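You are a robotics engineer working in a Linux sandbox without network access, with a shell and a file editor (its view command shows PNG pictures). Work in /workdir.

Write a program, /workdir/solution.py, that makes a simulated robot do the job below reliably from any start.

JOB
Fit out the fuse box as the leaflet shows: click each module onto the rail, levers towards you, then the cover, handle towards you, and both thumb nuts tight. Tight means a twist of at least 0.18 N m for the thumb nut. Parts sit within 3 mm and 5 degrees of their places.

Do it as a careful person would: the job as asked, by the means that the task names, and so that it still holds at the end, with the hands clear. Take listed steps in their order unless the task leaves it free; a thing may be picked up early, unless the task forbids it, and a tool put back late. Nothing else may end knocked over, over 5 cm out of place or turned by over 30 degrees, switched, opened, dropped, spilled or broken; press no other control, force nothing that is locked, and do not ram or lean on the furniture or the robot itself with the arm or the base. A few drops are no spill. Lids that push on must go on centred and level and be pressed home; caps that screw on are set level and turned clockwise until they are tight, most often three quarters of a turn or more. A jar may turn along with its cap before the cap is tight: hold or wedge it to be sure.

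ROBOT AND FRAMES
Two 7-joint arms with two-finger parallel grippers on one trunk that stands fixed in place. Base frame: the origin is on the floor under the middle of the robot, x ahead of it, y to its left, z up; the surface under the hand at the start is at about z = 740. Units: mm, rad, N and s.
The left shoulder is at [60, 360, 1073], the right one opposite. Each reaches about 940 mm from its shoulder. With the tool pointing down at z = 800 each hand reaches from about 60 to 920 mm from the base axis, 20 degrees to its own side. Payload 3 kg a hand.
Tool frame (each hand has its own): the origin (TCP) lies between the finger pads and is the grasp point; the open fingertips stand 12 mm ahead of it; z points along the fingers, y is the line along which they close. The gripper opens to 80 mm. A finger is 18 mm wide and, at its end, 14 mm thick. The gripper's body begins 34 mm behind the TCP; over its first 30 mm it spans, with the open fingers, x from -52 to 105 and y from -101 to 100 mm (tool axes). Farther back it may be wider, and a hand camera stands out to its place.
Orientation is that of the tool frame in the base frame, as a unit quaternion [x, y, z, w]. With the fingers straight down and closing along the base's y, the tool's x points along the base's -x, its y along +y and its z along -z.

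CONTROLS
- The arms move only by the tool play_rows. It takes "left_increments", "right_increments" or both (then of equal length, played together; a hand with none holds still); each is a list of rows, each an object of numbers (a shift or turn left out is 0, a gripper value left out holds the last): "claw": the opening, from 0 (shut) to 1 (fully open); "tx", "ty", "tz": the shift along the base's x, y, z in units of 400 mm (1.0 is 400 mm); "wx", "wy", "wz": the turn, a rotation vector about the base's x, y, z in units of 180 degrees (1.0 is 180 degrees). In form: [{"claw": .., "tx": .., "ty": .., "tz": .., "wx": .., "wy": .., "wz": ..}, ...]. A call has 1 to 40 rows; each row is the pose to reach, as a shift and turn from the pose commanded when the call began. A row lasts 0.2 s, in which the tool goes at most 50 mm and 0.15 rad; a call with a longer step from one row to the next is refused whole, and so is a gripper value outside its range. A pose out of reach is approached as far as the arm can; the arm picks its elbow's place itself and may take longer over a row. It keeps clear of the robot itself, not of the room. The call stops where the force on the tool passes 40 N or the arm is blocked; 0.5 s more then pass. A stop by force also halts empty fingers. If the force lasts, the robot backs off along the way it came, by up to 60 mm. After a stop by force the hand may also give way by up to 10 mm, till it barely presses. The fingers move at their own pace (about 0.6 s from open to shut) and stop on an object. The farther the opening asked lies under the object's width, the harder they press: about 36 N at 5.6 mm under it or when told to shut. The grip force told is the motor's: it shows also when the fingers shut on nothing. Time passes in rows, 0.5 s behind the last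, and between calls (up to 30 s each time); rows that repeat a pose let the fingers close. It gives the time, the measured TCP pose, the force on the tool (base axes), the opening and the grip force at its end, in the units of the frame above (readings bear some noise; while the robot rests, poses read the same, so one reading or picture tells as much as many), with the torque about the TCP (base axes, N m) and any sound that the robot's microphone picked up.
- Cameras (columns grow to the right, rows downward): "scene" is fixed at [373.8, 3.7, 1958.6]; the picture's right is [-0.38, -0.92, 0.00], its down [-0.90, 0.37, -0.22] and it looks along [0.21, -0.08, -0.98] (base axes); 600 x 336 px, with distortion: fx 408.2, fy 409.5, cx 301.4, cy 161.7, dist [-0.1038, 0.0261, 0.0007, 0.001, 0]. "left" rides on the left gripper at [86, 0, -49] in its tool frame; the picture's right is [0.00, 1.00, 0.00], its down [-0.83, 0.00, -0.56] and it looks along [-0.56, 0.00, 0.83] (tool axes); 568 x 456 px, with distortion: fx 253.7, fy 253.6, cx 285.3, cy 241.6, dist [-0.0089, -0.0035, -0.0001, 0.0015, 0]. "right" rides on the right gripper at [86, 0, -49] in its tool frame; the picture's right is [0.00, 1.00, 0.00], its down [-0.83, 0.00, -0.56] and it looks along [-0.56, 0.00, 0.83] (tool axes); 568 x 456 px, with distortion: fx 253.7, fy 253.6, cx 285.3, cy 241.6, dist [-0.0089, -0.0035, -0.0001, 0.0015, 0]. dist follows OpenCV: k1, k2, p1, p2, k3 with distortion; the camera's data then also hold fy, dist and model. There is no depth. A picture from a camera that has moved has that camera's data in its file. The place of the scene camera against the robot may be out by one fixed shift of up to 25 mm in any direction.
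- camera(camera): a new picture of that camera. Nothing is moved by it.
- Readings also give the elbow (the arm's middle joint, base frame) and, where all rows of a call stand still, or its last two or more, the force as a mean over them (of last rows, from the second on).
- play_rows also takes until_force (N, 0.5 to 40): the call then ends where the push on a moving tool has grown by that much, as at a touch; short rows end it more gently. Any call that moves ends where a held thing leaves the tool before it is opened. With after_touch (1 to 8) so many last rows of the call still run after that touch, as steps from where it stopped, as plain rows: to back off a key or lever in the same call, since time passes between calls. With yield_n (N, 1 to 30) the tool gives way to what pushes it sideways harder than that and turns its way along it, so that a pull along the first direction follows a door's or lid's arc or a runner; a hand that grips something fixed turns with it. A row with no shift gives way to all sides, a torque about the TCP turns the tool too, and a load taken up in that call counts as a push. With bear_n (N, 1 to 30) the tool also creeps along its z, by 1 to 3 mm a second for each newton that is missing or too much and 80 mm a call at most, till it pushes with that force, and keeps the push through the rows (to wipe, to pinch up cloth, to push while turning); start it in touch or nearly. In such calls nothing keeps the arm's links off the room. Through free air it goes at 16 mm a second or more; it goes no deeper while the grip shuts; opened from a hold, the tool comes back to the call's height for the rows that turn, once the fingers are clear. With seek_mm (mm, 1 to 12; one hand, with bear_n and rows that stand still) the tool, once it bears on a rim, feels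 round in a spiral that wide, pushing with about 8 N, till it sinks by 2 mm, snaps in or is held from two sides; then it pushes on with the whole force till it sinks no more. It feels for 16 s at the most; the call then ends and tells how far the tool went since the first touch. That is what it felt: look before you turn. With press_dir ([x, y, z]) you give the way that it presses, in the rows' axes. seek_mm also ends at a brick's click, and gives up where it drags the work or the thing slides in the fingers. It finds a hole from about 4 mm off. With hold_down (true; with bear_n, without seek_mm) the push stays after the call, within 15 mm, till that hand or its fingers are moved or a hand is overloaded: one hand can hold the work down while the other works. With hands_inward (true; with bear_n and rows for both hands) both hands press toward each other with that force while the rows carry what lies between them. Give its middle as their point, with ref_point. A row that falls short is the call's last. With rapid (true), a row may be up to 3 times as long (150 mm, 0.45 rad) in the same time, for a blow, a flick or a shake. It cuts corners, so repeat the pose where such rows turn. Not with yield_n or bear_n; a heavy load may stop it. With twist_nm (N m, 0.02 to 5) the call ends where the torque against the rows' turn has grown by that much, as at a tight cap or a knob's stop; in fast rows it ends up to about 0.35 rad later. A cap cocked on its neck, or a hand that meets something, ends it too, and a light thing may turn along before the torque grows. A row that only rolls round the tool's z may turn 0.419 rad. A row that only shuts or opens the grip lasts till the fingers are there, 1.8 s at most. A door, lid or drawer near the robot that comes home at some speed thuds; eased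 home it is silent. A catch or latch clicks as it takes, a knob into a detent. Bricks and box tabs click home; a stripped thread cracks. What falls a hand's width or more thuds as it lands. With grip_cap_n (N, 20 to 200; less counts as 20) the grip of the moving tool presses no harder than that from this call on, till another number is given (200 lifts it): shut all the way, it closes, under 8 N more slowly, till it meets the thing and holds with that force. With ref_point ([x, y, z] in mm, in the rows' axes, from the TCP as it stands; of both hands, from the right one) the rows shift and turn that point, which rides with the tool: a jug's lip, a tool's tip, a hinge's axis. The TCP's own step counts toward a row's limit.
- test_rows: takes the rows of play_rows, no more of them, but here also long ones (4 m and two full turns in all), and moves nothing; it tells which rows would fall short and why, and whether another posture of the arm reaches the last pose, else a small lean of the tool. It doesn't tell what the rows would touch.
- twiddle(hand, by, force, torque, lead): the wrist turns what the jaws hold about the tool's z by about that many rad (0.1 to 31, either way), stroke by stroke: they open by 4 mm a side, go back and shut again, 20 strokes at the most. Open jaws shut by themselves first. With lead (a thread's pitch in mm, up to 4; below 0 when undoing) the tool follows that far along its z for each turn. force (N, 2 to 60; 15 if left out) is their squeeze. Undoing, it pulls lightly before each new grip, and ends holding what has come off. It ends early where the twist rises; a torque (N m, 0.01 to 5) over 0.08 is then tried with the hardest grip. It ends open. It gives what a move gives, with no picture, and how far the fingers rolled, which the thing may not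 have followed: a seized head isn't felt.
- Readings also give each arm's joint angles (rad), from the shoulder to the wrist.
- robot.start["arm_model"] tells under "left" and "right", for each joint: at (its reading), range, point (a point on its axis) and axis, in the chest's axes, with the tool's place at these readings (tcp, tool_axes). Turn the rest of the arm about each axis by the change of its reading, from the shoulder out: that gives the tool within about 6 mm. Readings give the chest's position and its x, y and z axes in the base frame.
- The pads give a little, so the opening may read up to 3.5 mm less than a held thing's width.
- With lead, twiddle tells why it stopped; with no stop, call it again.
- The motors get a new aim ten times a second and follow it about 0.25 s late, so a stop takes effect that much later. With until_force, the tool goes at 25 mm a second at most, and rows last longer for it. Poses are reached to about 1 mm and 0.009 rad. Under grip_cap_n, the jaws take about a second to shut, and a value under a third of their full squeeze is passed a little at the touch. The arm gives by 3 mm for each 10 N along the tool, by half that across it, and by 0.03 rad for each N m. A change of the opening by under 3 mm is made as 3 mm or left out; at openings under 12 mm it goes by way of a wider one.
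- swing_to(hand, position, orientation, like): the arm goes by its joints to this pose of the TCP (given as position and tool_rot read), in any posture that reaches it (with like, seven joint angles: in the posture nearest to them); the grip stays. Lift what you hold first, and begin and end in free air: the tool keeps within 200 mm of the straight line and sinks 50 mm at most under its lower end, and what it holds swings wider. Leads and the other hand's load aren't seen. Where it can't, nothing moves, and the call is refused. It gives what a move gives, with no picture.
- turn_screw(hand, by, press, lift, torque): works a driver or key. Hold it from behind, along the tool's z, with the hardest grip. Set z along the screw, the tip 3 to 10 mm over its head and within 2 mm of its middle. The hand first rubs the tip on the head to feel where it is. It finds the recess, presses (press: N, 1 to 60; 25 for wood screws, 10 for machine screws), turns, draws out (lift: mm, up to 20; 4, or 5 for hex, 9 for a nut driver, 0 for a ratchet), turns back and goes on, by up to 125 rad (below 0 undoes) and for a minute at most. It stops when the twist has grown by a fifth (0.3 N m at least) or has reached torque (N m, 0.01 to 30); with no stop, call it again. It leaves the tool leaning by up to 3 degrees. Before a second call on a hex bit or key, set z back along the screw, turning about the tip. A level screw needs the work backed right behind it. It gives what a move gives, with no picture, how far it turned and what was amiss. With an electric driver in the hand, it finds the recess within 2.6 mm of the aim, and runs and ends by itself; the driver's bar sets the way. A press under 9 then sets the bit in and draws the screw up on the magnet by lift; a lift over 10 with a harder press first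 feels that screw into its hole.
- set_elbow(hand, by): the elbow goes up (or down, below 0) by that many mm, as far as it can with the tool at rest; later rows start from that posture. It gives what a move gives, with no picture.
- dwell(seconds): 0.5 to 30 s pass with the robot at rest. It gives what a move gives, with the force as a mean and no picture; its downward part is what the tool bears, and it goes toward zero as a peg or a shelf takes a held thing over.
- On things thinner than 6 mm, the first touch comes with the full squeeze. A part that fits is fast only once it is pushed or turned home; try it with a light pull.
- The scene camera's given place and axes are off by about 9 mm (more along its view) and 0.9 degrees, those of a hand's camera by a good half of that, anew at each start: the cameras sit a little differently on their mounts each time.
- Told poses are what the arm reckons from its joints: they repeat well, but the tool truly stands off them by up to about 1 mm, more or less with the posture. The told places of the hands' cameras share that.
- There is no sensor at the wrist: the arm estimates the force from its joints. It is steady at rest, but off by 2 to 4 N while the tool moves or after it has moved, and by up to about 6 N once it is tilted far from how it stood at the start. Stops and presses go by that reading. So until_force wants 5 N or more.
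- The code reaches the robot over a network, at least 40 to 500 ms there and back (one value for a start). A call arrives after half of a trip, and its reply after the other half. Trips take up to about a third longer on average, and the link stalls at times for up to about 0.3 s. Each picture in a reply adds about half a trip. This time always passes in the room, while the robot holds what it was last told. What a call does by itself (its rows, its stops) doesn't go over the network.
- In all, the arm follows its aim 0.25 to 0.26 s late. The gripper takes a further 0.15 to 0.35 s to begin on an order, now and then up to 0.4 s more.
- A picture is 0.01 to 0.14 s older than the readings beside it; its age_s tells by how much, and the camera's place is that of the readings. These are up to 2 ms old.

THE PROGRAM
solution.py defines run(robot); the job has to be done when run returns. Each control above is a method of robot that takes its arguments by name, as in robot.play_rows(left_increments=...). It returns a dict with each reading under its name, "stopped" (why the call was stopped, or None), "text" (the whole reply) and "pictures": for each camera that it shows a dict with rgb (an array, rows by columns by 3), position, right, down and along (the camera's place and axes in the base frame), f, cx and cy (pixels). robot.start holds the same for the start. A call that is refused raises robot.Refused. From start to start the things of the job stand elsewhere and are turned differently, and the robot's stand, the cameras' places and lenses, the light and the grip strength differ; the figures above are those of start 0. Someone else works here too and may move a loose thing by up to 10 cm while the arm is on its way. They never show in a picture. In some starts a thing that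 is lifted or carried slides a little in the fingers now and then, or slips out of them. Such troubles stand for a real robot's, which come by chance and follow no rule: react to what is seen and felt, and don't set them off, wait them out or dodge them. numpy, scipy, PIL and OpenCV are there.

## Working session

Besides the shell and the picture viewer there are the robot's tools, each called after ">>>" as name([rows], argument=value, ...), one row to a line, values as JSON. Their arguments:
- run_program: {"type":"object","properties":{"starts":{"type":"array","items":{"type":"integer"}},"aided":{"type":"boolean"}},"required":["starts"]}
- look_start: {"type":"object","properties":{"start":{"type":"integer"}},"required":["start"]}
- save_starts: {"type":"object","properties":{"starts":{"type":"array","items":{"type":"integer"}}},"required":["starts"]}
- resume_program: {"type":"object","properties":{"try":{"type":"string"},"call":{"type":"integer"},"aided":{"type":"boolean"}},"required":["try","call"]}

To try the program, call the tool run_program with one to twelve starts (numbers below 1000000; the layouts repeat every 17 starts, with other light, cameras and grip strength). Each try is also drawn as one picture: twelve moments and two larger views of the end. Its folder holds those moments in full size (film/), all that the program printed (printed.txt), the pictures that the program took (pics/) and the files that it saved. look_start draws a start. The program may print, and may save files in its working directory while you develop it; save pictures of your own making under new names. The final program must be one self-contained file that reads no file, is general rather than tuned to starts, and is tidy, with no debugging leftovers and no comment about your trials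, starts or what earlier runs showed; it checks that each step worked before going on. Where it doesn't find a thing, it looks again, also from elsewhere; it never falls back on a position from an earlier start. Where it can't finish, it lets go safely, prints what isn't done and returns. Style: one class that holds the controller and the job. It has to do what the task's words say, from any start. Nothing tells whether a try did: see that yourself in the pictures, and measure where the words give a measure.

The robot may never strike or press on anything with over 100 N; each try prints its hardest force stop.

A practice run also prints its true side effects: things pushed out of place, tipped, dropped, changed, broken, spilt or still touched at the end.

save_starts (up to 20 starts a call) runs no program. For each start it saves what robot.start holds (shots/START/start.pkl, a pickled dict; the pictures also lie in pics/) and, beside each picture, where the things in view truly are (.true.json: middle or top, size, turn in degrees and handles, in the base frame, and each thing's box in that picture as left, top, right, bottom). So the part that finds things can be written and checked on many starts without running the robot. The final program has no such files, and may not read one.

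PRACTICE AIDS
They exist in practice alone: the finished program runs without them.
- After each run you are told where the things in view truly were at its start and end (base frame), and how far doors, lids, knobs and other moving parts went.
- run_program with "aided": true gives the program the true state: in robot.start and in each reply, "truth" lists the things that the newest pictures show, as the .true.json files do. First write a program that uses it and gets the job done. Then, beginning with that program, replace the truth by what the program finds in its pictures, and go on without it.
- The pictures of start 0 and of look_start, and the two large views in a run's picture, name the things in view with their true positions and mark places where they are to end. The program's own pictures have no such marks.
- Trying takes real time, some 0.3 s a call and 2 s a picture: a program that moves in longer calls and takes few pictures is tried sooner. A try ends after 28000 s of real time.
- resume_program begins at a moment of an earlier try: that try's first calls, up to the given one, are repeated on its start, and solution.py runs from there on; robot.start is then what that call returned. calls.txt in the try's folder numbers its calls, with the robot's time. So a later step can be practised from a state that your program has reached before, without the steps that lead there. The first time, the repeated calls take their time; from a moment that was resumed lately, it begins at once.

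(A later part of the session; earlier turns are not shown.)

```bash
cd /workdir && mkdir -p dev/src_028 && cp src/* dev/src_028/ && sed -n 1,420p solution.py
```

```text
"""Fits out the fuse box: nine modules onto the rail, then the cover, then two thumb nuts.

Units are mm, N and degrees unless a name says otherwise. A pose is a 4 x 4 matrix in the
base frame. Every part is a small model of boxes and cylinders, found and measured in the
hand cameras' pictures; the same models keep the hands clear of what stands about.
"""
import functools
import itertools
from types import SimpleNamespace as Record

import cv2
import numpy as np
from numpy.linalg import inv, norm
from scipy.sparse.csgraph import dijkstra
from scipy.spatial.transform import Rotation

TIME_LIMIT = 3600  # s, after which no new step is begun
TABLE = 740.0
CRUISE = TABLE + 180  # height of the TCP while a hand travels
AHEAD, LEFT, UP = np.eye(3)
SIDE = {"left": 1, "right": -1}

# Where the hands stand to look over the bench: x, y, z, turn and outward lean.
STATIONS = {
    "right": [(480, -520, 1000, 0, 10), (730, -500, 1000, 0, 5), (720, -200, 1000, 0, 5), (620, -140, 980, -80, 10),
              (480, -160, 1000, 0, 15), (620, -170, 980, 90, 10), (620, -480, 980, 90, 0)],
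    "left": [(480, 400, 1000, 0, 10), (740, 380, 1000, 0, 5), (720, 120, 1000, 0, 5), (620, 60, 980, 80, 10),
             (480, 80, 1000, 0, 15), (620, 100, 980, -90, 10), (620, 400, 980, -90, 0)],
}

# Module: (place along the rail, thickness, middle of its pocket in the holder).
MODULES = {
    "black": (18, 17, (-58, 0)), "purple": (0, 17, (58, -22)), "blue": (-18, 17, (-58, -84)),
    "orange": (-36, 17, (-58, 84)), "yellow": (-54, 17, (58, 22)), "green": (-72, 17, (-58, 42)),
    "blank": (-90, 17, (-58, -42)), "grey": (45, 35, (58, 75)), "red": (81, 35, (58, -75)),
}
# Nut: place of its stud along the case.
NUTS = {"first nut": 140, "second nut": -140}
NUT_TORQUE = 0.28  # N m, a safe margin over what counts as tight

# Colour: log(R/G) and log(B/G) with their tolerances, and the range of log brightness against the bench's.
PALETTE = {
    "table": (-0.18, 0.11, -0.13, 0.11, -1.1, 1.0), "white": (0.0, 0.11, 0.0, 0.11, -0.8, 2.0),
    "black": (-0.03, 0.11, 0.05, 0.12, -4.0, -0.3), "wood": (0.16, 0.12, -0.29, 0.17, -1.0, 1.0),
    "steel": (0.03, 0.11, -0.02, 0.11, -0.8, 0.2), "grey": (-0.03, 0.10, 0.055, 0.07, -1.0, 0.3),
    "red": (1.15, 0.60, -0.07, 0.30, -2.0, 2.0), "purple": (0.45, 0.30, 0.68, 0.40, -2.0, 2.0),
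    "blue": (-0.50, 0.35, 0.58, 0.30, -2.0, 2.0), "orange": (0.57, 0.22, -0.92, 0.55, -2.0, 2.0),
    "yellow": (0.15, 0.20, -1.55, 0.85, -2.0, 2.0), "green": (-0.73, 0.35, -0.58, 0.30, -2.0, 2.0),
    "hole": (0.0, 0.15, 0.0, 0.15, -4.0, -0.6), "sheen": (-0.03, 0.11, 0.05, 0.12, -4.0, 0.3),
}
COLOURS = list(PALETTE)


# ---------------------------------------------------------------------------- geometry

def pose(x=0.0, y=0.0, z=0.0, yaw=0.0, pitch=0.0, roll=0.0):
    """The pose at (x, y, z), turned about z, then about its own y, then about its own x."""
    return frame(Rotation.from_euler("ZYX", [yaw, pitch, roll], degrees=True).as_matrix(), [x, y, z])


def frame(axes, origin):
    out = np.eye(4)
    out[:3, :3], out[:3, 3] = axes, origin
    return out


def carry(at, points):
    """Points of a thing that stands at this pose, in the frame that the pose is given in."""
    return np.asarray(points, float) @ at[:3, :3].T + at[:3, 3]


def nudged(at, shift, spin=(0, 0, 0)):
    """A pose shifted, and turned about its origin by a rotation vector (rad), in base axes."""
    return frame(Rotation.from_rotvec(spin).as_matrix() @ at[:3, :3], at[:3, 3] + shift)


def shifted(at, shifts):
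    """A pose with each of these shifts."""
    poses = np.repeat(at[None], len(shifts), 0)
    poses[:, :3, 3] += shifts
    return poses


def offset(at, start):
    """The shift and rotation vector (rad) that lead from one pose to another."""
    spin = Rotation.from_matrix(at[:3, :3] @ start[:3, :3].T).as_rotvec()
    return np.r_[at[:3, 3] - start[:3, 3], spin]


def similar(poses, at):
    """Which of these poses are within 25 mm and about 12 degrees of that one."""
    near = norm(poses[..., :3, 3] - at[:3, 3], axis=-1) < 25
    return near & ((poses[..., :3, :3] * at[:3, :3]).sum((-1, -2)) > 2.96)


def heading(direction):
    return np.degrees(np.arctan2(direction[1], direction[0]))


def slant(direction):
    """Angle between a unit vector and straight up."""
    return np.degrees(np.arccos(np.clip(direction[2], -1, 1)))


def box(x, y, z, colour, form="box"):
    """A box between these bounds; a single number stands for plus and minus itself.
    It may instead be the cylinder inside them, or a bevel: a cap whose sides slope at 45 degrees."""
    spans = np.sort([s if np.ndim(s) else (-s, s) for s in (x, y, z)]).astype(float)
    return spans[:, 0], spans[:, 1], COLOURS.index(colour), form


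def cylinder(x, y, radius, z, colour):
    return box((x - radius, x + radius), (y - radius, y + radius), z, colour, "cylinder")


def shape(parts):
    low, high, colour, form = (np.array(column) for column in zip(*parts))
    bounds = np.array([low.min(0), high.max(0)])
    corners = np.array([c for a, b in zip(low, high) for c in itertools.product(*zip(a, b))])
    return Record(parts=parts, low=low, high=high, colour=colour, form=form, bounds=bounds, corners=corners,
                  middle=bounds.mean(0), radius=norm(bounds[1] - bounds[0]) / 2)


def spaced(length, step, margin):
    count = max(1, round((length - 2 * margin) / step))
    return (margin + (np.arange(count) + 0.5) * (length - 2 * margin) / count) / length


def edge_samples(model, step):
    """Points on a model's edges, and the edges' directions."""
    points, tangents = [], []
    for low, high, form in zip(model.low, model.high, model.form):
        if form == "bevel":
            low, high = low + (high - low)[2], high - (high - low)[2] * (AHEAD + LEFT)
        size = high - low
        ends = [(0, 1) if s > 0.3 else (1,) for s in size]
        if form == "cylinder":
            angles = spaced(np.pi * size[0], min(step, size[0] / 3), 0) * 2 * np.pi
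            for angle, top in itertools.product(angles, ends[2]):
                points.append(low + size * [0.5 + np.cos(angle) / 2, 0.5 + np.sin(angle) / 2, top])
                tangents.append([-np.sin(angle), np.cos(angle), 0])
            continue
        for axis in np.flatnonzero(size > 4):
            for share in itertools.product(*[spaced(size[a], step, 1) if a == axis else ends[a] for a in range(3)]):
                points.append(low + size * share)
                tangents.append(np.eye(3)[axis])
    return np.array(points), np.array(tangents)


def skin_samples(model, step):
    """Points on a model's outside in random order, their normals and their colours.
    A normal's length is the point's weight: its area, with rare colours counting for more."""
    points, normals, colours = [], [], []
    for low, high, colour, curved in zip(model.low, model.high, model.colour, model.form == "cylinder"):
        size = high - low
        for axis, end in itertools.product(range(3), (0, 1)):
            shares = list(itertools.product(*[[end] if a == axis else spaced(size[a], step, 0) for a in range(3)]))
            area = size.prod() / size[axis] / len(shares)
            for share in np.array(shares, float):
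                normal, outward = np.eye(3)[axis] * (2 * end - 1), np.r_[2 * share[:2] - 1, 0]
                if curved:
                    share[:2] = 0.5 + outward[:2] / max(1.15, 1.15 * norm(outward)) / 2
                    normal = normal if axis == 2 else outward / norm(outward)
                point = low + size * share
                covered = ((point + 0.02 * normal > model.low) & (point + 0.02 * normal < model.high)).all(1).any()
                if area > step ** 2 / 6 and (curved or not covered):
                    points.append(point)
                    normals.append(normal * area)
                    colours.append(colour)
    normals, colours = np.array(normals), np.array(colours)
    areas = np.bincount(colours, norm(normals, axis=1))
    normals /= np.sqrt(areas[colours] * areas.sum())[:, None]
    order = np.random.default_rng(0).permutation(len(points))
    return np.array(points)[order], normals[order], colours[order]


def slabs(low, high, origin, scales):
    """Where rays (given by their components' reciprocals) enter and leave boxes, for each axis."""
    a, b = (np.ascontiguousarray((bound - origin).T, np.float32)[..., None] * scales[:, None] for bound in (low, high))
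    return np.minimum(a, b), np.maximum(a, b)


def cast(model, origin, rays):
    """The rays that meet a model: their numbers, and each hit's distance in ray lengths, colour and face."""
    scales = np.ascontiguousarray(1 / np.where(rays == 0, 1e-9, rays).T, np.float32)
    enter, leave = slabs(*model.bounds[:, None], origin, scales)
    near = np.flatnonzero(np.maximum(enter.max(0), 0) < leave.min(0))
    if not len(near):
        return near, near, near, near
    enter, leave = slabs(model.low, model.high, origin, scales.take(near, 1))
    flat = rays[near, :2]
    for i in np.flatnonzero(model.form == "cylinder"):
        radius = (model.high[i, 0] - model.low[i, 0]) / 2
        away = origin[:2] - model.low[i, :2] - radius
        a, b = (flat ** 2).sum(1) + 1e-9, flat @ away
        square = b * b - a * (away @ away - radius ** 2)
        root = np.sqrt(np.maximum(square, 0))
        enter[:2, i], leave[:2, i] = np.where(square > 0, (-b - root) / a, np.inf), (root - b) / a
    for i in np.flatnonzero(model.form == "bevel"):
        slopes = np.array([AHEAD, -AHEAD, LEFT, -LEFT]) + UP
        rates = slopes @ rays[near].T + 1e-9
        crossings = (np.r_[model.high[i, 0], -model.low[i, 0], model.high[i, 1], -model.low[i, 1]]
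                     + model.low[i, 2] - slopes @ origin)[:, None] / rates
        enter[2, i] = np.maximum(enter[2, i], np.where(rates < 0, crossings, -np.inf).max(0))
        leave[2, i] = np.minimum(leave[2, i], np.where(rates > 0, crossings, np.inf).min(0))
    hits = enter.max(0)
    hits[(hits > leave.min(0)) | (hits < 0)] = np.inf
    part, each = hits.argmin(0), np.arange(len(near))
    return near, hits[part, each], model.colour[part], enter[:, part, each].argmax(0)


def gap(model, at, other, other_at, shifts=((0, 0, 0),)):
    """A lower bound on the distance between two models, taken as boxes, with the first one
    at each of these shifts. Below 0 they overlap."""
    there = inv(at) @ other_at
    own, theirs = np.eye(3), there[:3, :3].T
    crossed = np.cross(own[:, None], theirs[None]).reshape(-1, 3)
    crossed = crossed[norm(crossed, axis=1) > 0.1]
    axes = np.vstack([own, theirs, crossed / norm(crossed, axis=1)[:, None]]).T
    middles = (model.low + model.high) / 2 @ axes, carry(there, (other.low + other.high) / 2) @ axes
    radii = (model.high - model.low) / 2 @ np.abs(axes), (other.high - other.low) / 2 @ np.abs(theirs @ axes)
    apart = (shifts @ at[:3, :3] @ axes)[:, None, None] + (middles[0][:, None] - middles[1])
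    return (np.abs(apart) - (radii[0][:, None] + radii[1])).max(3).min((1, 2))


def underside(model, poses):
    """How high a model's lowest point is at each of these poses."""
    up = poses[..., 2, :3]
    return poses[..., 2, 3] + (up @ (model.low + model.high).T - np.abs(up) @ (model.high - model.low).T).min(-1) / 2


# ------------------------------------------------------------------------------ models

def part_model(parts, step, anchor, anchor_colour, rests):
    """A model that can be looked for. The anchor is a point inside a patch of telling colour;
    rests are the ways in which the thing can lie."""
    model = shape(parts)
    model.edges, model.skin = edge_samples(model, step / 3), skin_samples(model, step)
    model.anchor, model.anchor_colour, model.rests = np.array(anchor, float), COLOURS.index(anchor_colour), rests
    return model


def module_model(name):
    """Origin under the middle, x along the length with the lever towards -x, z up."""
    half, colour = MODULES[name][1] / 2, "white" if name == "blank" else name
    parts = [box(40, half, (6, 46), "white"), box(22.5, half, (46, 66), colour),
             box(22.5, half, (66, 68), colour, "bevel")]
    for s in (1, -1):
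        parts += [box((18 * s, 40 * s), half, (4, 9), "white"), box((20 * s, 39.9 * s), half - 3, (0, 9), "white")]
    if name != "blank":
        parts += [box((-15, -7.3), half - 1.8, (68, 75), colour), box((3, 18.5), half - 2, (68, 68.05), "white")]
    rests = [pose(), pose(roll=90), pose(roll=-90), pose(pitch=90), pose(pitch=-90), pose(roll=180)]
    anchor = ((0, 0, 34), "white") if name in ("blank", "black", "grey") else ((-8, 0, 60), colour)
    return part_model(parts, 9, *anchor, rests)


def case_model():
    """Origin under the middle of the board, x away from the front, y along the rail."""
    parts = [box(92, 180, (0, 13), "wood"), box(72, 160, (13, 17.5), "white"), box(17.3, 111, (17.5, 25), "steel")]
    for s in (1, -1):
        parts += [box((69.3 * s, 72 * s), 160, (13, 65.5), "white"), box(72, (157.3 * s, 160 * s), (13, 65.5), "white"),
                  cylinder(0, 140 * s, 8, (17.5, 65.5), "white"), cylinder(0, 140 * s, 2.5, (65.5, 79), "steel"),
                  box((54, 66), (10 * s, 110 * s), (17.5, 35), "blue" if s > 0 else "green"),
                  box((56, 64), (13 * s, 107 * s), (35, 40), "wood")]
    for name, (y, thickness, _) in MODULES.items():
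        half, colour = thickness / 2 - 2, "white" if name == "blank" else name
        parts += [box(9.7, (y - half, y + half), (25, 25.05), colour),
                  box((42.5, 51), (y - half, y + half), (17.5, 17.55), colour)]
    return part_model(parts, 16, (0, 81, 25), "red", [pose()])


def cover_model():
    """Origin under the middle, axes as those of the case when it is on."""
    parts = [box((-58.5, -44.5), 40, (9, 29.5), "sheen")]
    for s in (1, -1):
        parts += [box((23.3 * s, 76.5 * s), 164.5, (6, 9), "white"), box(23.3, (100 * s, 164.5 * s), (6, 9), "white"),
                  box((73.5 * s, 76.5 * s), 164.5, (0, 6), "white"), box(76.5, (161.5 * s, 164.5 * s), (0, 6), "white"),
                  cylinder(0, 140 * s, 4, (9, 9.05), "hole")]
    return part_model(parts, 14, (50, 0, 8), "white", [pose()])


def holder_model():
    parts = [box(108, 103, (0, 6), "sheen")]
    for _, thickness, (x, y) in MODULES.values():
        half = thickness / 2 + 1
        for s in (1, -1):
            parts += [box((x - 44, x + 44), (y + half * s, y + (half + 3) * s), (6, 24), "sheen"),
                      box((x + 41 * s, x + 44 * s), (y - half, y + half), (6, 24), "sheen")]
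    return part_model(parts, 18, (0, 0, 3), "sheen", [pose()])


@functools.cache
def hand_model(opening, margin=0.0, berth=0.0):
    """Fingers (grown by margin), body, camera and wrist (grown by berth), in the tool frame."""
    parts = [box(30, 103, (-126, -34), "white"), box((30, 108), 28, (-80, -34), "black"),
             box((-52, -30), 25, (-95, -52), "white"), box(55, 55, (-165, -126), "white"),
             box(70, 70, (-280, -165), "white")]
    parts = [(low - berth, high + berth, *rest) for low, high, *rest in parts]
    for s in (1, -1):
        pad = opening / 2
        parts += [box(9 + margin, ((pad - margin) * s, (pad + 15 + margin) * s), (-7, 12 + margin), "black"),
                  box(10.5 + margin, ((pad + 2 - margin) * s, (pad + 21 + margin) * s), (-17, -7), "white"),
                  box(10.5 + margin, ((pad + 2 - margin) * s, (pad + 27 + margin) * s), (-34, -17), "white")]
    return shape(parts)


def nut_model():
    """Origin under the brass collar, z up."""
    parts = [cylinder(0, 0, 12.6, (4, 17), "sheen"), cylinder(0, 0, 8, (0, 4), "wood"),
             cylinder(0, 0, 3.1, (-0.05, 17.05), "hole")]
    model = part_model(parts, 5, (0, 0, 10), "sheen", [pose(), pose(roll=90), pose(roll=180)])
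    skin = skin_samples(shape(parts[:1]), 5)
    model.skin = [column[skin[1][:, 2] >= 0] for column in skin]  # the collar's glint has no sure colour
    return model


def leaflet_model():
    """A wedge, in the axes of its sloping face, with the origin in the middle of its front edge."""
    parts = [box((0, depth), 210, (0, height), "white") for depth, height in ((25, 306), (80, 235), (140, 160))]
    model = part_model(parts, 30, (2, 0, 14), "white", [pose(pitch=30)])
    model.edges = edge_samples(shape([box((0, 0.1), 210, (0, 306), "white")]), 10)
    return model


MODELS = {**{name: module_model(name) for name in MODULES}, **{name: nut_model() for name in NUTS},
          "case": case_model(), "cover": cover_model(), "holder": holder_model(), "leaflet": leaflet_model()}

# Where each part belongs, against the case, and the turns after which it is the same as before.
HOMES = {**{name: pose(0, y, 19) for name, (y, _, _) in MODULES.items()}, "cover": pose(0, 0, 59.5),
         **{name: pose(0, y, 68.5) for name, y in NUTS.items()}}
ALIKE = {**{name: [pose()] for name in HOMES}, "blank": [pose(), pose(yaw=180)],
         **{name: [pose(yaw=yaw) for yaw in range(0, 360, 30)] for name in NUTS}}

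# Ways in which a module can lean against something.
LEANS = [pose(pitch=pitch, roll=roll) for pitch, step in ((0, 30), (30, 30), (60, 60))
         for roll in range(0, 360, step) if pitch or roll % 90]

# Where fingertips can press on a part to slide it, and the way that each such spot faces.
SPOTS = {**{name: [((0, s * MODULES[name][1] / 2, 26), s * LEFT) for s in (1, -1)] for name in MODULES},
         **{name: [((0, 0, 17), UP)] for name in NUTS},
         "cover": [((x, y, 9), UP) for x, y in ((50, 0), (-50, 80), (-50, -80))]}


def assembly_model(names):
    """The case with these parts in their places. Only what shows from above counts as its skin."""
    parts = [(low + HOMES[name][:3, 3], high + HOMES[name][:3, 3], *rest)
             for name in names for low, high, *rest in MODELS[name].parts]
    model = part_model(MODELS["case"].parts + parts, 16, (0, 81, 85 if "red" in names else 25), "red", [pose()])
    points, normals, _ = model.skin
    which, far, _, _ = cast(model, 3000 * UP, points + 9 * unit(normals) - 3000 * UP)
    model.skin = [np.delete(column, which[far < 1], 0) for column in model.skin]
    return model


def misfit(name, at, other_at):
    """How far the corners of a thing stand apart at two poses."""
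    corners = MODELS[name].corners
    return norm(carry(at, corners) - carry(other_at, corners), axis=1).max()


# ------------------------------------------------------------------- grasps and postures

def pinches(name):
    """Ways to pinch a part: the point between the pads' middles, the closing line, the fingers' direction,
    the width, the play of the open fingers, a toll for awkwardness, and whether it can be fitted from there."""
    for degrees in (0, *range(12, 180, 13), *range(-12, -180, -13), 180):
        s, c = np.sin(np.radians(degrees)), np.cos(np.radians(degrees))
        pad = 9 * (abs(s) + abs(c))  # half the extent of a pad turned like this
        if name in MODULES:
            thickness = MODULES[name][1]
            for aside in (0, 3, -3, 5, -5):
                final = abs(degrees) < 15 and abs(aside) < 4
                yield (0, aside, 49 + pad), AHEAD, (0, s, -c), 45, 13, abs(aside) / 50, final
            if 90 < abs(degrees) < 135:  # over the shoulder from behind, just under the side face
                point = 0, -np.sign(s) * (thickness / 2 - 3), 46 + (12 + 3 * abs(c)) / abs(s)
                yield point, AHEAD, (0, s, -c), 45, 13, 1.5, False
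            for x, z in ((10, 58), (-10, 58), (28, 33), (-28, 33), (0, 28)):
                yield (x, 0, z), LEFT, (s, 0, -c), thickness, 9, 0.8, False
            for end, aside in itertools.product((1, -1), (0, 5, -5)):
                yield (end * (24.5 + pad), aside, 23), UP, (c, s, 0), 46, 13, 1.2, False
        elif name == "cover":
            for y in (0, 20, -20):
                yield (-51.5, y, 12 + pad), AHEAD, (0, s, -c), 14, 9, abs(y) / 20, abs(degrees) < 30
        else:
            for turn in (pose(yaw=yaw)[:3, :3] for yaw in range(0, 360, 30)):
                way = turn @ (s, 0, -c)
                yield 8.5 * UP - (3.2 + 7 * abs(s * c) / 0.5) * way, turn @ LEFT, way, 25, 15, 0, degrees == 0


@functools.cache
def grasps_of(name):
    """Those pinches that the open hand can make without touching the part, with its camera on either side."""
    grasps = []
    for point, closing, way, width, play, toll, final in pinches(name):
        for sign in (1, -1) if name not in NUTS else (1,):
            grip = frame(np.c_[np.cross(sign * closing, way), sign * closing, way], point - 3 * np.array(way))
            hand = hand_model(width + play, berth=2)
            if gap(hand, grip, MODELS[name], np.eye(4), np.outer((0, -15, -30), way)).min() > 1.5:
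                grasps.append(Record(grip=grip, width=width, opening=width + play, toll=toll, final=final))
    return grasps


def unit(vectors):
    return vectors / (norm(vectors, axis=-1, keepdims=True) + 1e-9)


def dot(a, b):
    return (a * b).sum(-1, keepdims=True)


def posture(hand, tools):
    """An arm, elbow up, at these tool poses: the wrist's distance from the shoulder, the bend of the wrist
    (below 0 it is bent backwards) and the last joint's angle from the middle of its range."""
    along = tools[..., :3, 2]
    flange = tools[..., :3, 3] - 207 * along - [60, 360 * SIDE[hand], 1073]
    forearm = unit(flange)
    outward = unit(forearm - dot(forearm, along) * along)
    for _ in range(3):
        wrist = flange - 88 * outward
        stretch = norm(wrist, axis=-1, keepdims=True)
```

```bash
cd /workdir && sed -n 420,1000p solution.py
```

```text
        stretch = norm(wrist, axis=-1, keepdims=True)
        dip = np.arccos(np.clip((stretch ** 2 + 393 ** 2 - 327 ** 2) / (2 * 393 * stretch), -1, 1)) + 0.21
        forearm = np.cos(dip) * unit(wrist) + np.sin(dip) * unit(wrist[..., 2:] * wrist / stretch ** 2 - UP)
        across = unit(forearm - dot(forearm, along) * along)
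        outward = np.where(dot(across, outward) < -0.5, -across, across)
    twist = np.arctan2(dot(tools[..., :3, 0], np.cross(along, outward)), -dot(tools[..., :3, 0], outward))
    return (stretch[..., 0], np.degrees(np.arctan2(dot(forearm, outward), dot(forearm, along)))[..., 0],
            (SIDE[hand] * np.degrees(twist[..., 0]) + 45 + 180) % 360 - 180)


def lean_of(tools):
    return np.degrees(np.arccos(np.clip(-tools[..., 2, 2], -1, 1)))


def effort(hand, tools):
    """How awkward these tool poses are for an arm; endless where it can't take them."""
    stretch, bend, roll = posture(hand, tools)
    lean = lean_of(tools)
    from_other_arm = norm((tools[..., :2, 3] - 207 * tools[..., :2, 2]) - [60, -360 * SIDE[hand]], axis=-1)
    excesses = [lean / 50, (stretch - 660) / 32, (stretch - 700) / 6, (400 - stretch) / 80, (np.abs(roll) - 120) / 30,
                (15 - bend) / 15, (bend - 125) / 25, (300 - from_other_arm) / 35]
    cost = (np.maximum(excesses, 0) ** 2).sum(0)
    possible = ((lean < 83) & (stretch < 717) & (stretch > 300) & (np.abs(roll) < 160) & (bend > -10)
                & (from_other_arm > 220))
    return np.where(possible, cost, np.inf)


def tightness(room):
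    """A toll for a hand that has only this much room; endless where it would touch."""
    return np.where(room > 0.3, np.maximum(2.5 - room, 0) ** 2, np.inf)


def arm_of(start, hand):
    """The model of an arm that the robot tells at the start, and the pose of the chest that bears it."""
    told = {key: np.array(value, float) for key, value in start["arm_model"][hand].items()}
    return Record(**told, chest=frame(np.transpose(start["chest axes"]), start["chest position"]))


def linkage(arm, angles):
    """For rows of joint angles (rad): the tool's poses, and for each joint a point on its axis and its direction."""
    at, points, axes = np.tile(arm.chest, (len(angles), 1, 1)), [], []
    for point, axis, turns in zip(arm.point, arm.axis, (angles - arm.at).T):
        points.append(at[:, :3] @ np.r_[point, 1])
        axes.append(at[:, :3, :3] @ axis)
        at[:, :3, :3] = at[:, :3, :3] @ Rotation.from_rotvec(np.outer(turns, axis)).as_matrix()
        at[:, :3, 3] = points[-1] - at[:, :3, :3] @ point
    return at @ frame(arm.tool_axes.T, arm.tcp), np.stack(points, 1), np.stack(axes, 1)


def solve_arm(arm, tool, angles):
    """Leads rows of joint angles to a tool pose, with the elbow up and the joints off their ends as far as
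    that goes. Returns the angles and the strain that is left in them, endless where the pose isn't reached."""
    low, high = arm.range.T
    easy = low + [0.7, 0.5, -low[2], 0.7, 0.9, 0.9, 0.7], high - [0.7, 0.5, high[2], 0.4, 0.9, 0.6, 0.7]
    for _ in range(40):
        tools, points, axes = linkage(arm, angles)
        turns = Rotation.from_matrix(tool[:3, :3] @ tools[:, :3, :3].transpose(0, 2, 1)).as_rotvec()
        miss = np.c_[tool[:3, 3] - tools[:, :3, 3], 300 * turns]
        rates = np.dstack([np.cross(axes, tools[:, None, :3, 3] - points), 300 * axes])
        excess = angles - np.clip(angles, *easy)
        stiffness = (excess != 0) * np.array([4, 4, 1, 4, 4, 4, 4])
        step = np.linalg.solve(rates @ rates.transpose(0, 2, 1) + np.eye(7) * (stiffness + 1)[:, None],
                               rates @ miss[..., None] - (stiffness * excess)[..., None])[..., 0]
        angles = angles + step / np.maximum(1, np.abs(step).max(1, keepdims=True) / 0.4)
        angles = np.clip(angles, low + [0.2, 0.15, 0.2, 0.45, 0.2, 0.2, 0.15], high - 0.15)
        if np.abs(step).max() < 0.005:
            break
    return angles, np.where(norm(miss, axis=1) < 3, (stiffness * excess ** 2).sum(1), np.inf)


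def joints_along(arm, stops):
    """The easiest posture that gets along these tool poses: its joint angles at the first one, and its strain."""
    seeds = np.array([(0, 0.4, 0, 1.8, wrist, 1, roll) for wrist in (-1.5, 0, 1.5) for roll in (-2.6, -0.8, 1)])
    angles, worst = solve_arm(arm, stops[-1], seeds)
    for tool in stops[-2::-1]:
        before, (angles, strain) = angles, solve_arm(arm, tool, angles)
        worst = np.where(np.abs(angles - before).max(1) < 1.5, np.maximum(worst, strain), np.inf)
    return angles[worst.argmin()], worst.min()


def course(stops, step, turn_step):
    """Tool poses that lead straight from stop to stop."""
    poses = []
    for start, end in itertools.pairwise(stops):
        change = offset(end, start).reshape(2, 3)
        count = int(np.ceil(max(*norm(change, axis=1) / [step, turn_step], 0.01)))
        poses += [nudged(start, *change * share / count) for share in range(1, count + 1)]
    return poses


def raised(tool):
    """A tool pose lifted to where the hand can travel, however it leans."""
    return nudged(tool, max(CRUISE - tool[2, 3], CRUISE - 60 - underside(hand_model(80), tool), 0) * UP)


def approach(tool):
    """The stops on the way down to a grasp."""
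    return [raised(tool @ pose(z=-45)), tool @ pose(z=-45), tool]


def cheapest_chain(cost, is_home, direct):
    """The cheapest way to get a part from place 0 to a home, given the cost of each hold (columns) at each
    place (rows): as the (place, hold) pairs where it is taken and left. With direct it may go in one leg."""
    ahead = np.where(is_home, 0, np.inf)
    for _ in range(3):
        held = (cost + ahead[:, None]).min(0)
        ahead = np.where(is_home, 0, (cost + held).min(1) + 2.5)
        ahead[0] = np.inf
    chain, place = [], 0
    while not is_home[place] and len(chain) < 10:
        legs = cost + np.where(is_home & (not direct and not chain), np.inf, ahead)[:, None]
        hold = (cost[place] + legs.min(0)).argmin()
        chain += [(place, hold), (legs[:, hold].argmin(), hold)]
        if np.isinf(cost[chain[-2]] + legs[chain[-1]]):
            return None
        place = chain[-1][0]
    return chain


class Setback(Exception):
    """A step didn't work out as it should have."""


# ---------------------------------------------------------------------------- pictures

def project(lens, points):
    """Pixels (column, row) of points given in the camera's frame."""
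    depth = np.maximum(points[..., 2], 1.0)
    x, y = points[..., 0] / depth, points[..., 1] / depth
    k1, k2, p1, p2 = (float(k) for k in lens["dist"][:4])
    square = np.minimum(x * x + y * y, 4)
    gain = 1 + (k1 + k2 * square) * square
    return np.stack([lens["f"] * (x * gain + 2 * p1 * x * y + p2 * (square + 2 * x * x)) + lens["cx"],
                     lens["fy"] * (y * gain + 2 * p2 * x * y + p1 * (square + 2 * y * y)) + lens["cy"]], -1)


def coarse_rays(lens):
    """The rays, in the camera's frame, of every second pixel of every second row."""
    pixels = np.mgrid[:len(lens["rgb"]):2, :len(lens["rgb"][0]):2][::-1].reshape(2, -1).T.astype(float)
    matrix = np.array([[lens["f"], 0, lens["cx"]], [0, lens["fy"], lens["cy"]], [0, 0, 1]])
    flat = cv2.undistortPoints(pixels[:, None].copy(), matrix, np.array(lens["dist"], float))[:, 0]
    return np.c_[flat, np.ones(len(flat))]


def coarse_index(view, points):
    """Which of those coarse pixels show these points of the camera's frame, and whether any does."""
    rows, columns = view.image[::2, ::2].shape[:2]
    u, v = np.moveaxis(np.rint(project(view.lens, points) / 2).astype(int), -1, 0)
    inside = (u >= 0) & (u < columns) & (v >= 0) & (v < rows) & (points[..., 2] > 20)
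    return (v * columns + u) * inside, inside


def likeness(view, bench_colour):
    """How well each coarse pixel goes with each colour of the palette, from 0 to 1."""
    balance = 115 * np.array([0.82, 1, 0.87]) / bench_colour
    red, green, blue = np.log((view.image[::2, ::2].reshape(-1, 3) * balance + 8) / 123).T
    light = np.maximum(np.maximum(red, green), blue)
    out = []
    for a, a_span, b, b_span, darkest, brightest in PALETTE.values():
        hue = ((red - green - a) / a_span) ** 2 + ((blue - green - b) / b_span) ** 2
        hue = hue / (1 + 6 * np.maximum(-0.7 - light, 0) * (brightest < 0))  # the darkest pixels have no sure hue
        out.append(1 / (1 + hue ** 2) / (1 + np.exp(6 * np.maximum(darkest - light, light - brightest))))
    return np.array(out, np.float32)


def edge_maps(image):
    """For eight directions: how plain an edge across that direction lies within two pixels, from 0 to 1."""
    gain = np.sqrt(30 / (cv2.blur(image.mean(2), (7, 7)) + 15))
    dx, dy = (cv2.Sobel(image, cv2.CV_32F, *order) / 4 for order in ((1, 0), (0, 1)))
    slopes = np.array([norm(dx * np.cos(way) + dy * np.sin(way), axis=2) * gain for way in np.arange(8) * np.pi / 8])
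    plain = (np.clip(slopes / 10 - 0.3, 0, 1) * (slopes > 0.9 * slopes.max(0))).astype(np.float32)
    return np.array([cv2.GaussianBlur(cv2.dilate(each, np.ones((3, 3))), (0, 0), 0.8) for each in plain])


def nearness(distance):
    """How much a picture counts for what it shows from that far."""
    return np.minimum(1, (300 / distance) ** 2)


def support(matches):
    """The share of a model's plainly visible edges that the pictures bear out."""
    hits = sum(np.sum(m.bold * (m.miss < m.allowed)) for m in matches)
    return hits / (sum(np.sum(m.bold) for m in matches) + 4)


def lowest(name, at):
    return underside(MODELS[name], at) if name != "leaflet" else at[2, 3]


def middle(name, at):
    return carry(at, MODELS[name].middle)


def levelled(at):
    """The pose with the axis that is nearest to upright made quite upright."""
    axis = at[:3, np.abs(at[2, :3]).argmax()]
    spin = np.cross(axis * np.sign(axis[2]), UP)
    return nudged(at, 0, spin * np.arcsin(norm(spin)) / (norm(spin) + 1e-12))


class FuseBoxJob:
    def __init__(self, robot):
        self.robot = robot
        self.readings = robot.start
        self.arms = {hand: arm_of(robot.start, hand) for hand in SIDE}
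        self.random = np.random.default_rng(0)
        self.where = {}  # thing: its pose
        self.mount = {}  # hand: its camera's pose against the TCP and the camera's told axes
        self.bench_colour = {}  # hand: the bench as its camera shows it
        self.bench = None  # outline of the bench top
        self.hand = None  # the hand at work; the other one waits aside
        self.load = None  # what that hand holds, and how
        self.fitted = []  # the parts that are in their places
        self.shunned = []  # hands and tool poses that didn't work out
        self.unsure = False  # whether a setback may have shifted things since the last survey

    # ------------------------------------------------------------------------- seeing

    def view_of(self, hand, picture, readings):
        axes = Rotation.from_matrix(np.c_[picture["right"], picture["down"], picture["along"]]).as_matrix()
        tool = frame(Rotation.from_quat(readings[hand + "_tool_rot"]).as_matrix(), readings[hand + "_position"])
        self.mount.setdefault(hand, frame(np.eye(3), (picture["position"] - tool[:3, 3]) @ axes))
        image = cv2.GaussianBlur(np.asarray(picture["rgb"], np.float32), (0, 0), 0.6)
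        return Record(hand=hand, lens=picture, image=image, tool=tool, told=frame(axes, tool[:3, 3]), wobble=np.eye(4),
                      fingers=hand_model(float(readings[hand + "_grip_width"]), 1.5), rays=None, colours=None)

    def eye(self, view):
        """The pose of the camera that took a view."""
        return view.told @ self.mount[view.hand] @ view.wobble

    def in_sight(self, view, points):
        """The share of these points that lie within a view's picture."""
        return coarse_index(view, carry(inv(self.eye(view)), points))[1].mean()

    def trace(self, view, rays):
        """What rays from a view's camera meet: distance in ray lengths, colour (-1: the hand) and face."""
        eye = self.eye(view)
        reach = (TABLE - 2 - eye[2, 3]) / np.minimum(rays @ eye[2, :3], -1e-3)
        colour, face = np.zeros(len(rays), int), np.zeros(len(rays), int)
        for name, at in list(self.where.items()) + [(None, view.tool)]:
            local = inv(at) @ eye
            which, far, tint, side = cast(MODELS[name] if name else view.fingers, local[:3, 3], rays @ local[:3, :3].T)
            nearer = far < reach[which]
            which = which[nearer]
            reach[which], colour[which], face[which] = far[nearer], tint[nearer] if name else -1, side[nearer]
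        return reach, colour, face

    def room(self, model, at, names, shifts=((0, 0, 0),)):
        """The least gap between a model and the things named, up to 100, for each of these shifts of the model."""
        shifts = np.asarray(shifts, float)
        least = np.full(len(shifts), 100.0)
        for name in names:
            other, other_at = MODELS[name], self.where[name]
            apart = norm(carry(at, model.middle) + shifts - middle(name, other_at), axis=1)
            near = apart - model.radius - other.radius < least
            if near.any():
                least[near] = np.minimum(least[near], gap(model, at, other, other_at, shifts[near]))
        return least

    def on_bench(self, points, margin=0.0):
        """Whether points lie over the bench top, at least this far from its edge."""
        along = np.roll(self.bench, -1, 0) - self.bench
        inward = along[:, ::-1] * [-1, 1] / norm(along, axis=1)[:, None]
        return (np.asarray(points)[..., :2] @ inward.T - (self.bench * inward).sum(1) > margin).all(-1)

    def learn_bench(self, views):
        """Takes the bench's colour in each camera, and its outline, from the first views."""
        cells = np.mgrid[150:1300:10, -1100:1100:10, TABLE:TABLE + 1][..., 0].transpose(1, 2, 0)
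        ahead = (np.abs(cells[..., 0] - 600) < 250) & (np.abs(cells[..., 1]) < 500)
        shown = [coarse_index(view, carry(inv(self.eye(view)), cells)) for view in views]
        for hand in SIDE:
            pixels = np.vstack([view.image[::2, ::2].reshape(-1, 3)[index[inside & ahead]]
                                for view, (index, inside) in zip(views, shown) if view.hand == hand])
            tint = np.log(pixels + 8) @ [-1, 2, -1]
            low, high = np.percentile(tint, (60, 90))
            self.bench_colour[hand] = np.median(pixels[(tint > low) & (tint < high)], 0)
        votes = sum((likeness(view, self.bench_colour[view.hand])[0][index] - 0.4) * inside
                    for view, (index, inside) in zip(views, shown))
        top = cv2.morphologyEx((votes > 0.2).astype(np.uint8), cv2.MORPH_OPEN, np.ones((5, 5), np.uint8))
        hull = cv2.convexHull(cells[top > 0][:, :2].astype(np.float32))
        self.bench = cv2.approxPolyDP(hull, 8, True)[:, 0].astype(float)

    def match_edges(self, view, name, span):
        """Pairs a thing's visible edges with the nearest edges of the picture, up to span pixels off."""
< truncated lines 285-339 >
...n
                          ((m.name, by_thing), (m.view.hand, by_camera), (id(m.view), by_camera)) if key in slots]
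                weight = m.weight ** 2 / (1 + (error / scale) ** 2)
                for a, rows in blocks:
                    gradient[a] += rows.T @ (weight * error)
                    for b, columns in blocks:
                        normal[a, b] += (rows.T * weight) @ columns
            current = {**self.where, **self.mount, **{key: view.wobble for key, view in views.items()}}
            for key, (expected, axes, deviations) in priors.items():
                root = np.kron(np.eye(2), axes.T) / np.array(deviations)[:, None]
                normal[slots[key], slots[key]] += root.T @ root
                gradient[slots[key]] += root.T @ root @ offset(current.get(key, expected), expected)
            step = -np.linalg.solve(normal, gradient)
            for key, slot in slots.items():
                moved = nudged(current.get(key, np.eye(4)), step[slot][:3], step[slot][3:])
                if key in views:
                    views[key].wobble = moved
                elif key in SIDE:
                    self.mount[key] = moved
                elif key in MODELS:
                    self.where[key] = moved

    def fit(self, views, priors, spans=(4, 3, 2)):
        """Fits whatever priors name to the edges in these views; returns the last matches."""
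        for span in spans:
            matches = [m for view in views for name in priors if name in MODELS
                       for m in [self.match_edges(view, name, span)] if m]
            self.adjust(matches, priors, span / 4)
        return matches

    def loosely(self, name):
        """The prior of a thing that may lie in any way."""
        return self.where[name], np.eye(3), [5, 5, 5, 0.15, 0.15, 0.15]

    def resting(self, name, slack=0.1):
        """The prior of a thing that may have shifted, but lies as level and as high as it did."""
        return self.where[name], np.eye(3), [5, 5, slack, slack / 50, slack / 50, 0.15]

    def evidence(self, view):
        """What each colour would explain of a view beyond the things known, and how far off those are."""
        if view.rays is None:
            view.rays, view.colours = coarse_rays(view.lens), likeness(view, self.bench_colour[view.hand])
        eye = self.eye(view)
        reach, colour, _ = self.trace(view, view.rays)
        beyond = (colour == 0) & ~self.on_bench(carry(eye, view.rays * reach[:, None]), 8)
        known = np.where(beyond, view.colours.max(0), view.colours[colour, np.arange(len(colour))])
        return Record(view=view, gain=2 * (view.colours - np.maximum(known, 0.5)), reach=reach.astype(np.float32))

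    def appeal(self, name, poses, evidence, count):
        """How much of a thing's skin, at each of these poses, the pictures' colours speak for."""
        points, normals, colours = (a[:count] for a in MODELS[name].skin)
        total, shown = np.zeros(len(poses)), np.full(len(poses), 0.5)
        points, normals = points.astype(np.float32), normals.astype(np.float32)
        for each in evidence:
            local = (inv(self.eye(each.view)) @ poses).astype(np.float32)
            some = np.flatnonzero(coarse_index(each.view, local[:, :3, :3] @ MODELS[name].middle + local[:, :3, 3])[1]
                                  | (name not in MODULES))
            axes, origin = local[some, :3, :3], local[some, :3, 3]
            seen = points @ axes.transpose(0, 2, 1) + origin[:, None]
            facing = -(np.einsum("nij,ni->nj", axes, origin) @ normals.T + (normals * points).sum(1))
            index, inside = coarse_index(each.view, seen)
            distance = norm(axes @ MODELS[name].middle + origin, axis=1)
            trust = nearness(distance)
            weight = np.maximum(facing, 0) * inside * (trust / distance)[:, None]
            total[some] += (weight * (seen[..., 2] < each.reach[index] + 4) * each.gain[colours, index]).sum(1)
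            shown[some] += inside.mean(1) * trust
        return total / shown / (norm(normals, axis=1).sum() / 4)

    def polish(self, name, at, evidence, spread):
        """Climbs from a pose to where the colours fit best, by random trials that narrow down."""
        centred = frame(np.eye(3), MODELS[name].middle)
        for narrowing in 0.82 ** np.arange(9):
            steps = self.random.normal(size=(90, 6)) * spread * narrowing
            poses = np.repeat((at @ centred)[None], len(steps), 0)
            poses[:, :3, :3] = Rotation.from_rotvec(steps[:, 3:]).as_matrix() @ at[:3, :3]
            poses[:, :3, 3] += steps[:, :3]
            best = steps[np.argsort(-self.appeal(name, poses @ inv(centred), evidence, 400))[:8]].mean(0)
            at = nudged(at @ centred, best[:3], best[3:]) @ inv(centred)
        return at

    def proposals(self, name, evidence, near, levels, rests):
        """Rough poses of a thing, the likeliest first, each unlike the ones before it."""
        model = MODELS[name]
        cells = np.mgrid[200:1200:7, -1000:1000:7].reshape(2, -1).T
        cells = cells[self.on_bench(cells) & (True if near is None else norm(cells - near[:2], axis=1) < 220)]
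        turns = np.array([pose(yaw=yaw) for yaw in range(0, 360, 40 if name in NUTS else 15)])
        starts, gains = [], []
        for rest, level in itertools.product(rests, levels):
            height = TABLE + level - lowest(name, rest) + carry(rest, model.anchor)[2]
            spots = np.c_[cells, np.full(len(cells), height)]
            total, shown = 0, 0.5
            for each in evidence:
                seen = carry(inv(self.eye(each.view)), spots)
                index, inside = coarse_index(each.view, seen)
                trust = (inside & (seen[:, 2] < each.reach[index] + 15)) * nearness(norm(seen, axis=1))
                total, shown = total + trust * np.maximum(each.gain[model.anchor_colour, index], -0.5), shown + trust
            gain = total / shown
            for i in np.argsort(-gain)[:900]:
                starts.append(frame(rest[:3, :3], spots[i] - carry(rest, model.anchor)))
                gains.append(gain[i])
        likely = np.flatnonzero(np.array(gains) > 0.5 * max(gains, default=0))
        if not len(likely):
            return
        starts = np.array(starts)[self.random.permutation(likely)[:900]]
        anchors = starts[:, :3, :3] @ model.anchor + starts[:, :3, 3]
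        poses = np.repeat(starts[:, None], len(turns), 1)
        poses[..., :3, :3] = turns[:, :3, :3] @ poses[..., :3, :3]
        poses[..., :3, 3] = anchors[:, None] - poses[..., :3, :3] @ model.anchor
        poses = poses.reshape(-1, 4, 4)
        for count, kept in ((40, 1500), (400, 400)):
            poses = poses[np.argsort(-self.appeal(name, poses, evidence, count))[:kept]]
        taken = []
        while len(poses):
            if not self.buried(name, poses[0], 12):
                yield poses[0]
            taken.append(middle(name, poses[0]))
            places = poses[:, :3] @ np.r_[model.middle, 1]
            along, _, upright = (poses[:, :3, :3] * poses[0, :3, :3]).sum(1).T
            turned = (upright < 0.8) | (name not in NUTS) & ((np.abs(along) if name in MODULES else along) < 0.8)
            crowded = (norm(places[:, None] - taken, axis=2) < 45).sum(1) >= 4
            poses = poses[(turned | (norm(places - taken[-1], axis=1) > 20)) & ~crowded]

    def settle(self, name, views):
        """Fits a thing freely; if it then lies nearly flat, fits it as lying quite flat. Returns the support."""
        if name not in HOMES:
            at, spans = self.where[name], (20, 20, 12, 6, 3, 2) if name == "leaflet" else (6, 4, 3, 2)
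            self.where[name] = pose(*at[:2, 3], TABLE, heading(at[:3, 0])) @ MODELS[name].rests[0]
            return support(self.fit(views, {name: self.resting(name)}, spans))
        matches = self.fit(views, {name: self.loosely(name)}, (4, 3, 2, 2))
        flat = levelled(self.where[name])
        if norm(offset(flat, self.where[name])[3:]) < (1.0 if name in NUTS else 0.045):
            height = lowest(name, flat) - TABLE
            self.where[name] = nudged(flat, -height * UP * (abs(height) < 3))
            matches = self.fit(views, {name: self.resting(name, 0.1 if abs(height) < 3 else 0.3)}, (2, 2))
        return support(matches)

    def buried(self, name, at, depth):
        """Whether a part at this pose would reach that deep into another thing."""
        solid = [other for other in self.others(name) if other != "holder"]
        return name in HOMES and self.room(MODELS[name], at, solid)[0] < -depth

    def mistaken(self, name, at, evidence):
        """Whether a part at this pose would lie inside something or in the air, or looks more like another one."""
        inside = self.buried(name, at, 9 if name in NUTS else 6)  # a stud may be in a nut
        afloat = lowest(name, at) > TABLE + 8 and self.room(MODELS[name], at, self.where)[0] > 4
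        rivals = [other for other in MODULES if name in MODULES and other not in (name, "blank", *self.where)
                  and MODULES[other][1] == MODULES[name][1]]
        own, *theirs = (self.appeal(each, at[None], evidence, 2000)[0] for each in (name, *rivals))
        return inside or afloat or max(theirs, default=own) > own + 0.1

    def judge(self, name, evidence):
        """Settles a thing as it is noted, and keeps it or its reverse: a module's lever is told by
        its colour, and the collar of a nut that lies on its side by its edges."""
        views = [each.view for each in evidence]
        edges, at = self.settle(name, views), self.where[name]
        if name in MODULES and name != "blank":
            if self.appeal(name, np.array([at, at @ pose(yaw=180)]), evidence, 2000).argmax():
                self.where[name] = at @ pose(yaw=180)
                edges, at = self.settle(name, views), self.where[name]
        elif name in NUTS and abs(at[2, 2]) < 0.5 and len(views) > 1:
            self.where[name] = at @ pose(z=21, roll=180)
            edges, at = max((edges, at), (self.settle(name, views), self.where[name]), key=lambda way: way[0])
        del self.where[name]
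        mistaken = name in HOMES and self.mistaken(name, at, evidence)
        return Record(at=at, edges=edges, colours=self.appeal(name, at[None], evidence, 2000)[0], mistaken=mistaken)

    def hints(self, name):
        """Poses of a thing that follow from other things: modules in their pockets, a nut on its stud,
        and the holder round the modules that stand in it."""
        if name in MODULES and "holder" in self.where:
            return [self.where["holder"] @ pose(*MODULES[name][2], 6)]
        if name in NUTS and "cover" in self.fitted:
            return [self.where["cover"] @ pose(0, NUTS[name], 12)]
        if name != "holder":
            return []
        standing = [other for other in MODULES if other in self.where and slant(self.where[other][:3, 2]) < 5
                    and abs(self.where[other][2, 3] - TABLE - 6) < 3]
        guesses = [levelled(self.where[other]) @ inv(pose(*MODULES[other][2])) for other in standing[:3]]
        return [nudged(at, (TABLE - at[2, 3]) * UP) for at in guesses]

    def candidates(self, name, evidence, near, levels, hints):
        """Yields judged poses of a thing: first the hints, then what the colours suggest, last askew."""
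        model = MODELS[name]
        if name in MODULES:
            groups = [(model.rests, [7, 7, 3, 0.1, 0.1, 0.12]), (LEANS, [7, 7, 5, 0.15, 0.15, 0.15])]
        elif name in NUTS:
            groups = [(rests, [7, 7, 0, 0, 0, 0.3]) for rests in (model.rests[:1], model.rests[1:])]
        else:
            groups = [(model.rests, [10, 40, 0, 0, 0, 0.05] if name == "leaflet" else [7, 7, 0, 0, 0, 0.12])]
        proposed = ((at, spread) for rests, spread in groups if levels
                    for at in itertools.islice(self.proposals(name, evidence, near, levels, rests), 8))
        for rough, spread in itertools.chain(((at, None) for at in hints), proposed):
            corners = carry(rough, model.corners)
            close = sorted(evidence, key=lambda each: norm(self.eye(each.view)[:3, 3] - corners.mean(0)))
            close = [each for each in close if self.in_sight(each.view, corners) > 0.3][:6]
            self.where[name] = self.polish(name, rough, close, spread) if spread else rough
            yield self.judge(name, close)

    def search(self, name, views, hints=(), near=None, levels=(0,)):
        """Looks for a thing in these views: at the hinted poses, then resting at these heights over the bench,
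        anywhere or near a point. Notes its pose and returns whether it is there."""
        self.where.pop(name, None)
        hints = [*hints, *self.hints(name)]
        least_edges = 0.68 if name in NUTS else 0.2 if name == "holder" else 0.55
        evidence = [self.evidence(view) for view in views]
        best, merit = None, least_edges + 0.15
        for count, each in enumerate(self.candidates(name, evidence, near, levels, hints)):
            hinted = count < len(hints)
            score = each.edges + each.colours / 2 + 0.05 * hinted
            least_colours = 1.5 * (0.8 - each.edges) if name in NUTS else 0.02
            coloured = each.colours > (-0.3 if hinted and each.edges > 0.75 else least_colours)
            if coloured and not each.mistaken and each.edges > least_edges and score > merit:
                best, merit = each, score
            if best and best.edges > 0.7 and merit > 0.9 and count != len(hints):
                break
        if best:
            self.where[name] = best.at
        return bool(best)

    def calibrate(self, views):
        """Finds the case in each view by itself, then the camera mounts with which all views agree."""
        evidence = [self.evidence(view) for view in views]
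        rough = next(self.proposals("case", evidence, None, (0,), MODELS["case"].rests), None)
        if rough is None:
            return False
        rough = self.polish("case", rough, evidence, [8, 8, 0, 0, 0, 0.1])
        matches = []
        for each in evidence:
            if self.in_sight(each.view, carry(rough, MODELS["case"].corners)) > 0.4:
                self.where["case"] = self.polish("case", rough, [each], [6, 6, 5, 0, 0, 0.02])
                prior = self.where["case"], np.eye(3), [5, 5, 5, 0.01, 0.01, 0.05]
                own = self.fit([each.view], {"case": prior}, (6, 4, 3, 2))
                matches += own if support(own) > 0.6 else []
        self.where["case"] = rough
        priors = {"case": self.resting("case"), **self.mount_priors()}
        for scale in (30, 3, 1):
            self.adjust(matches, priors, scale)
        matches = self.fit(views, priors, (3, 2))
        if all(support([m for m in matches if m.view.hand == hand]) > 0.55 for hand in SIDE):
            return True
        del self.where["case"]
        return False
```

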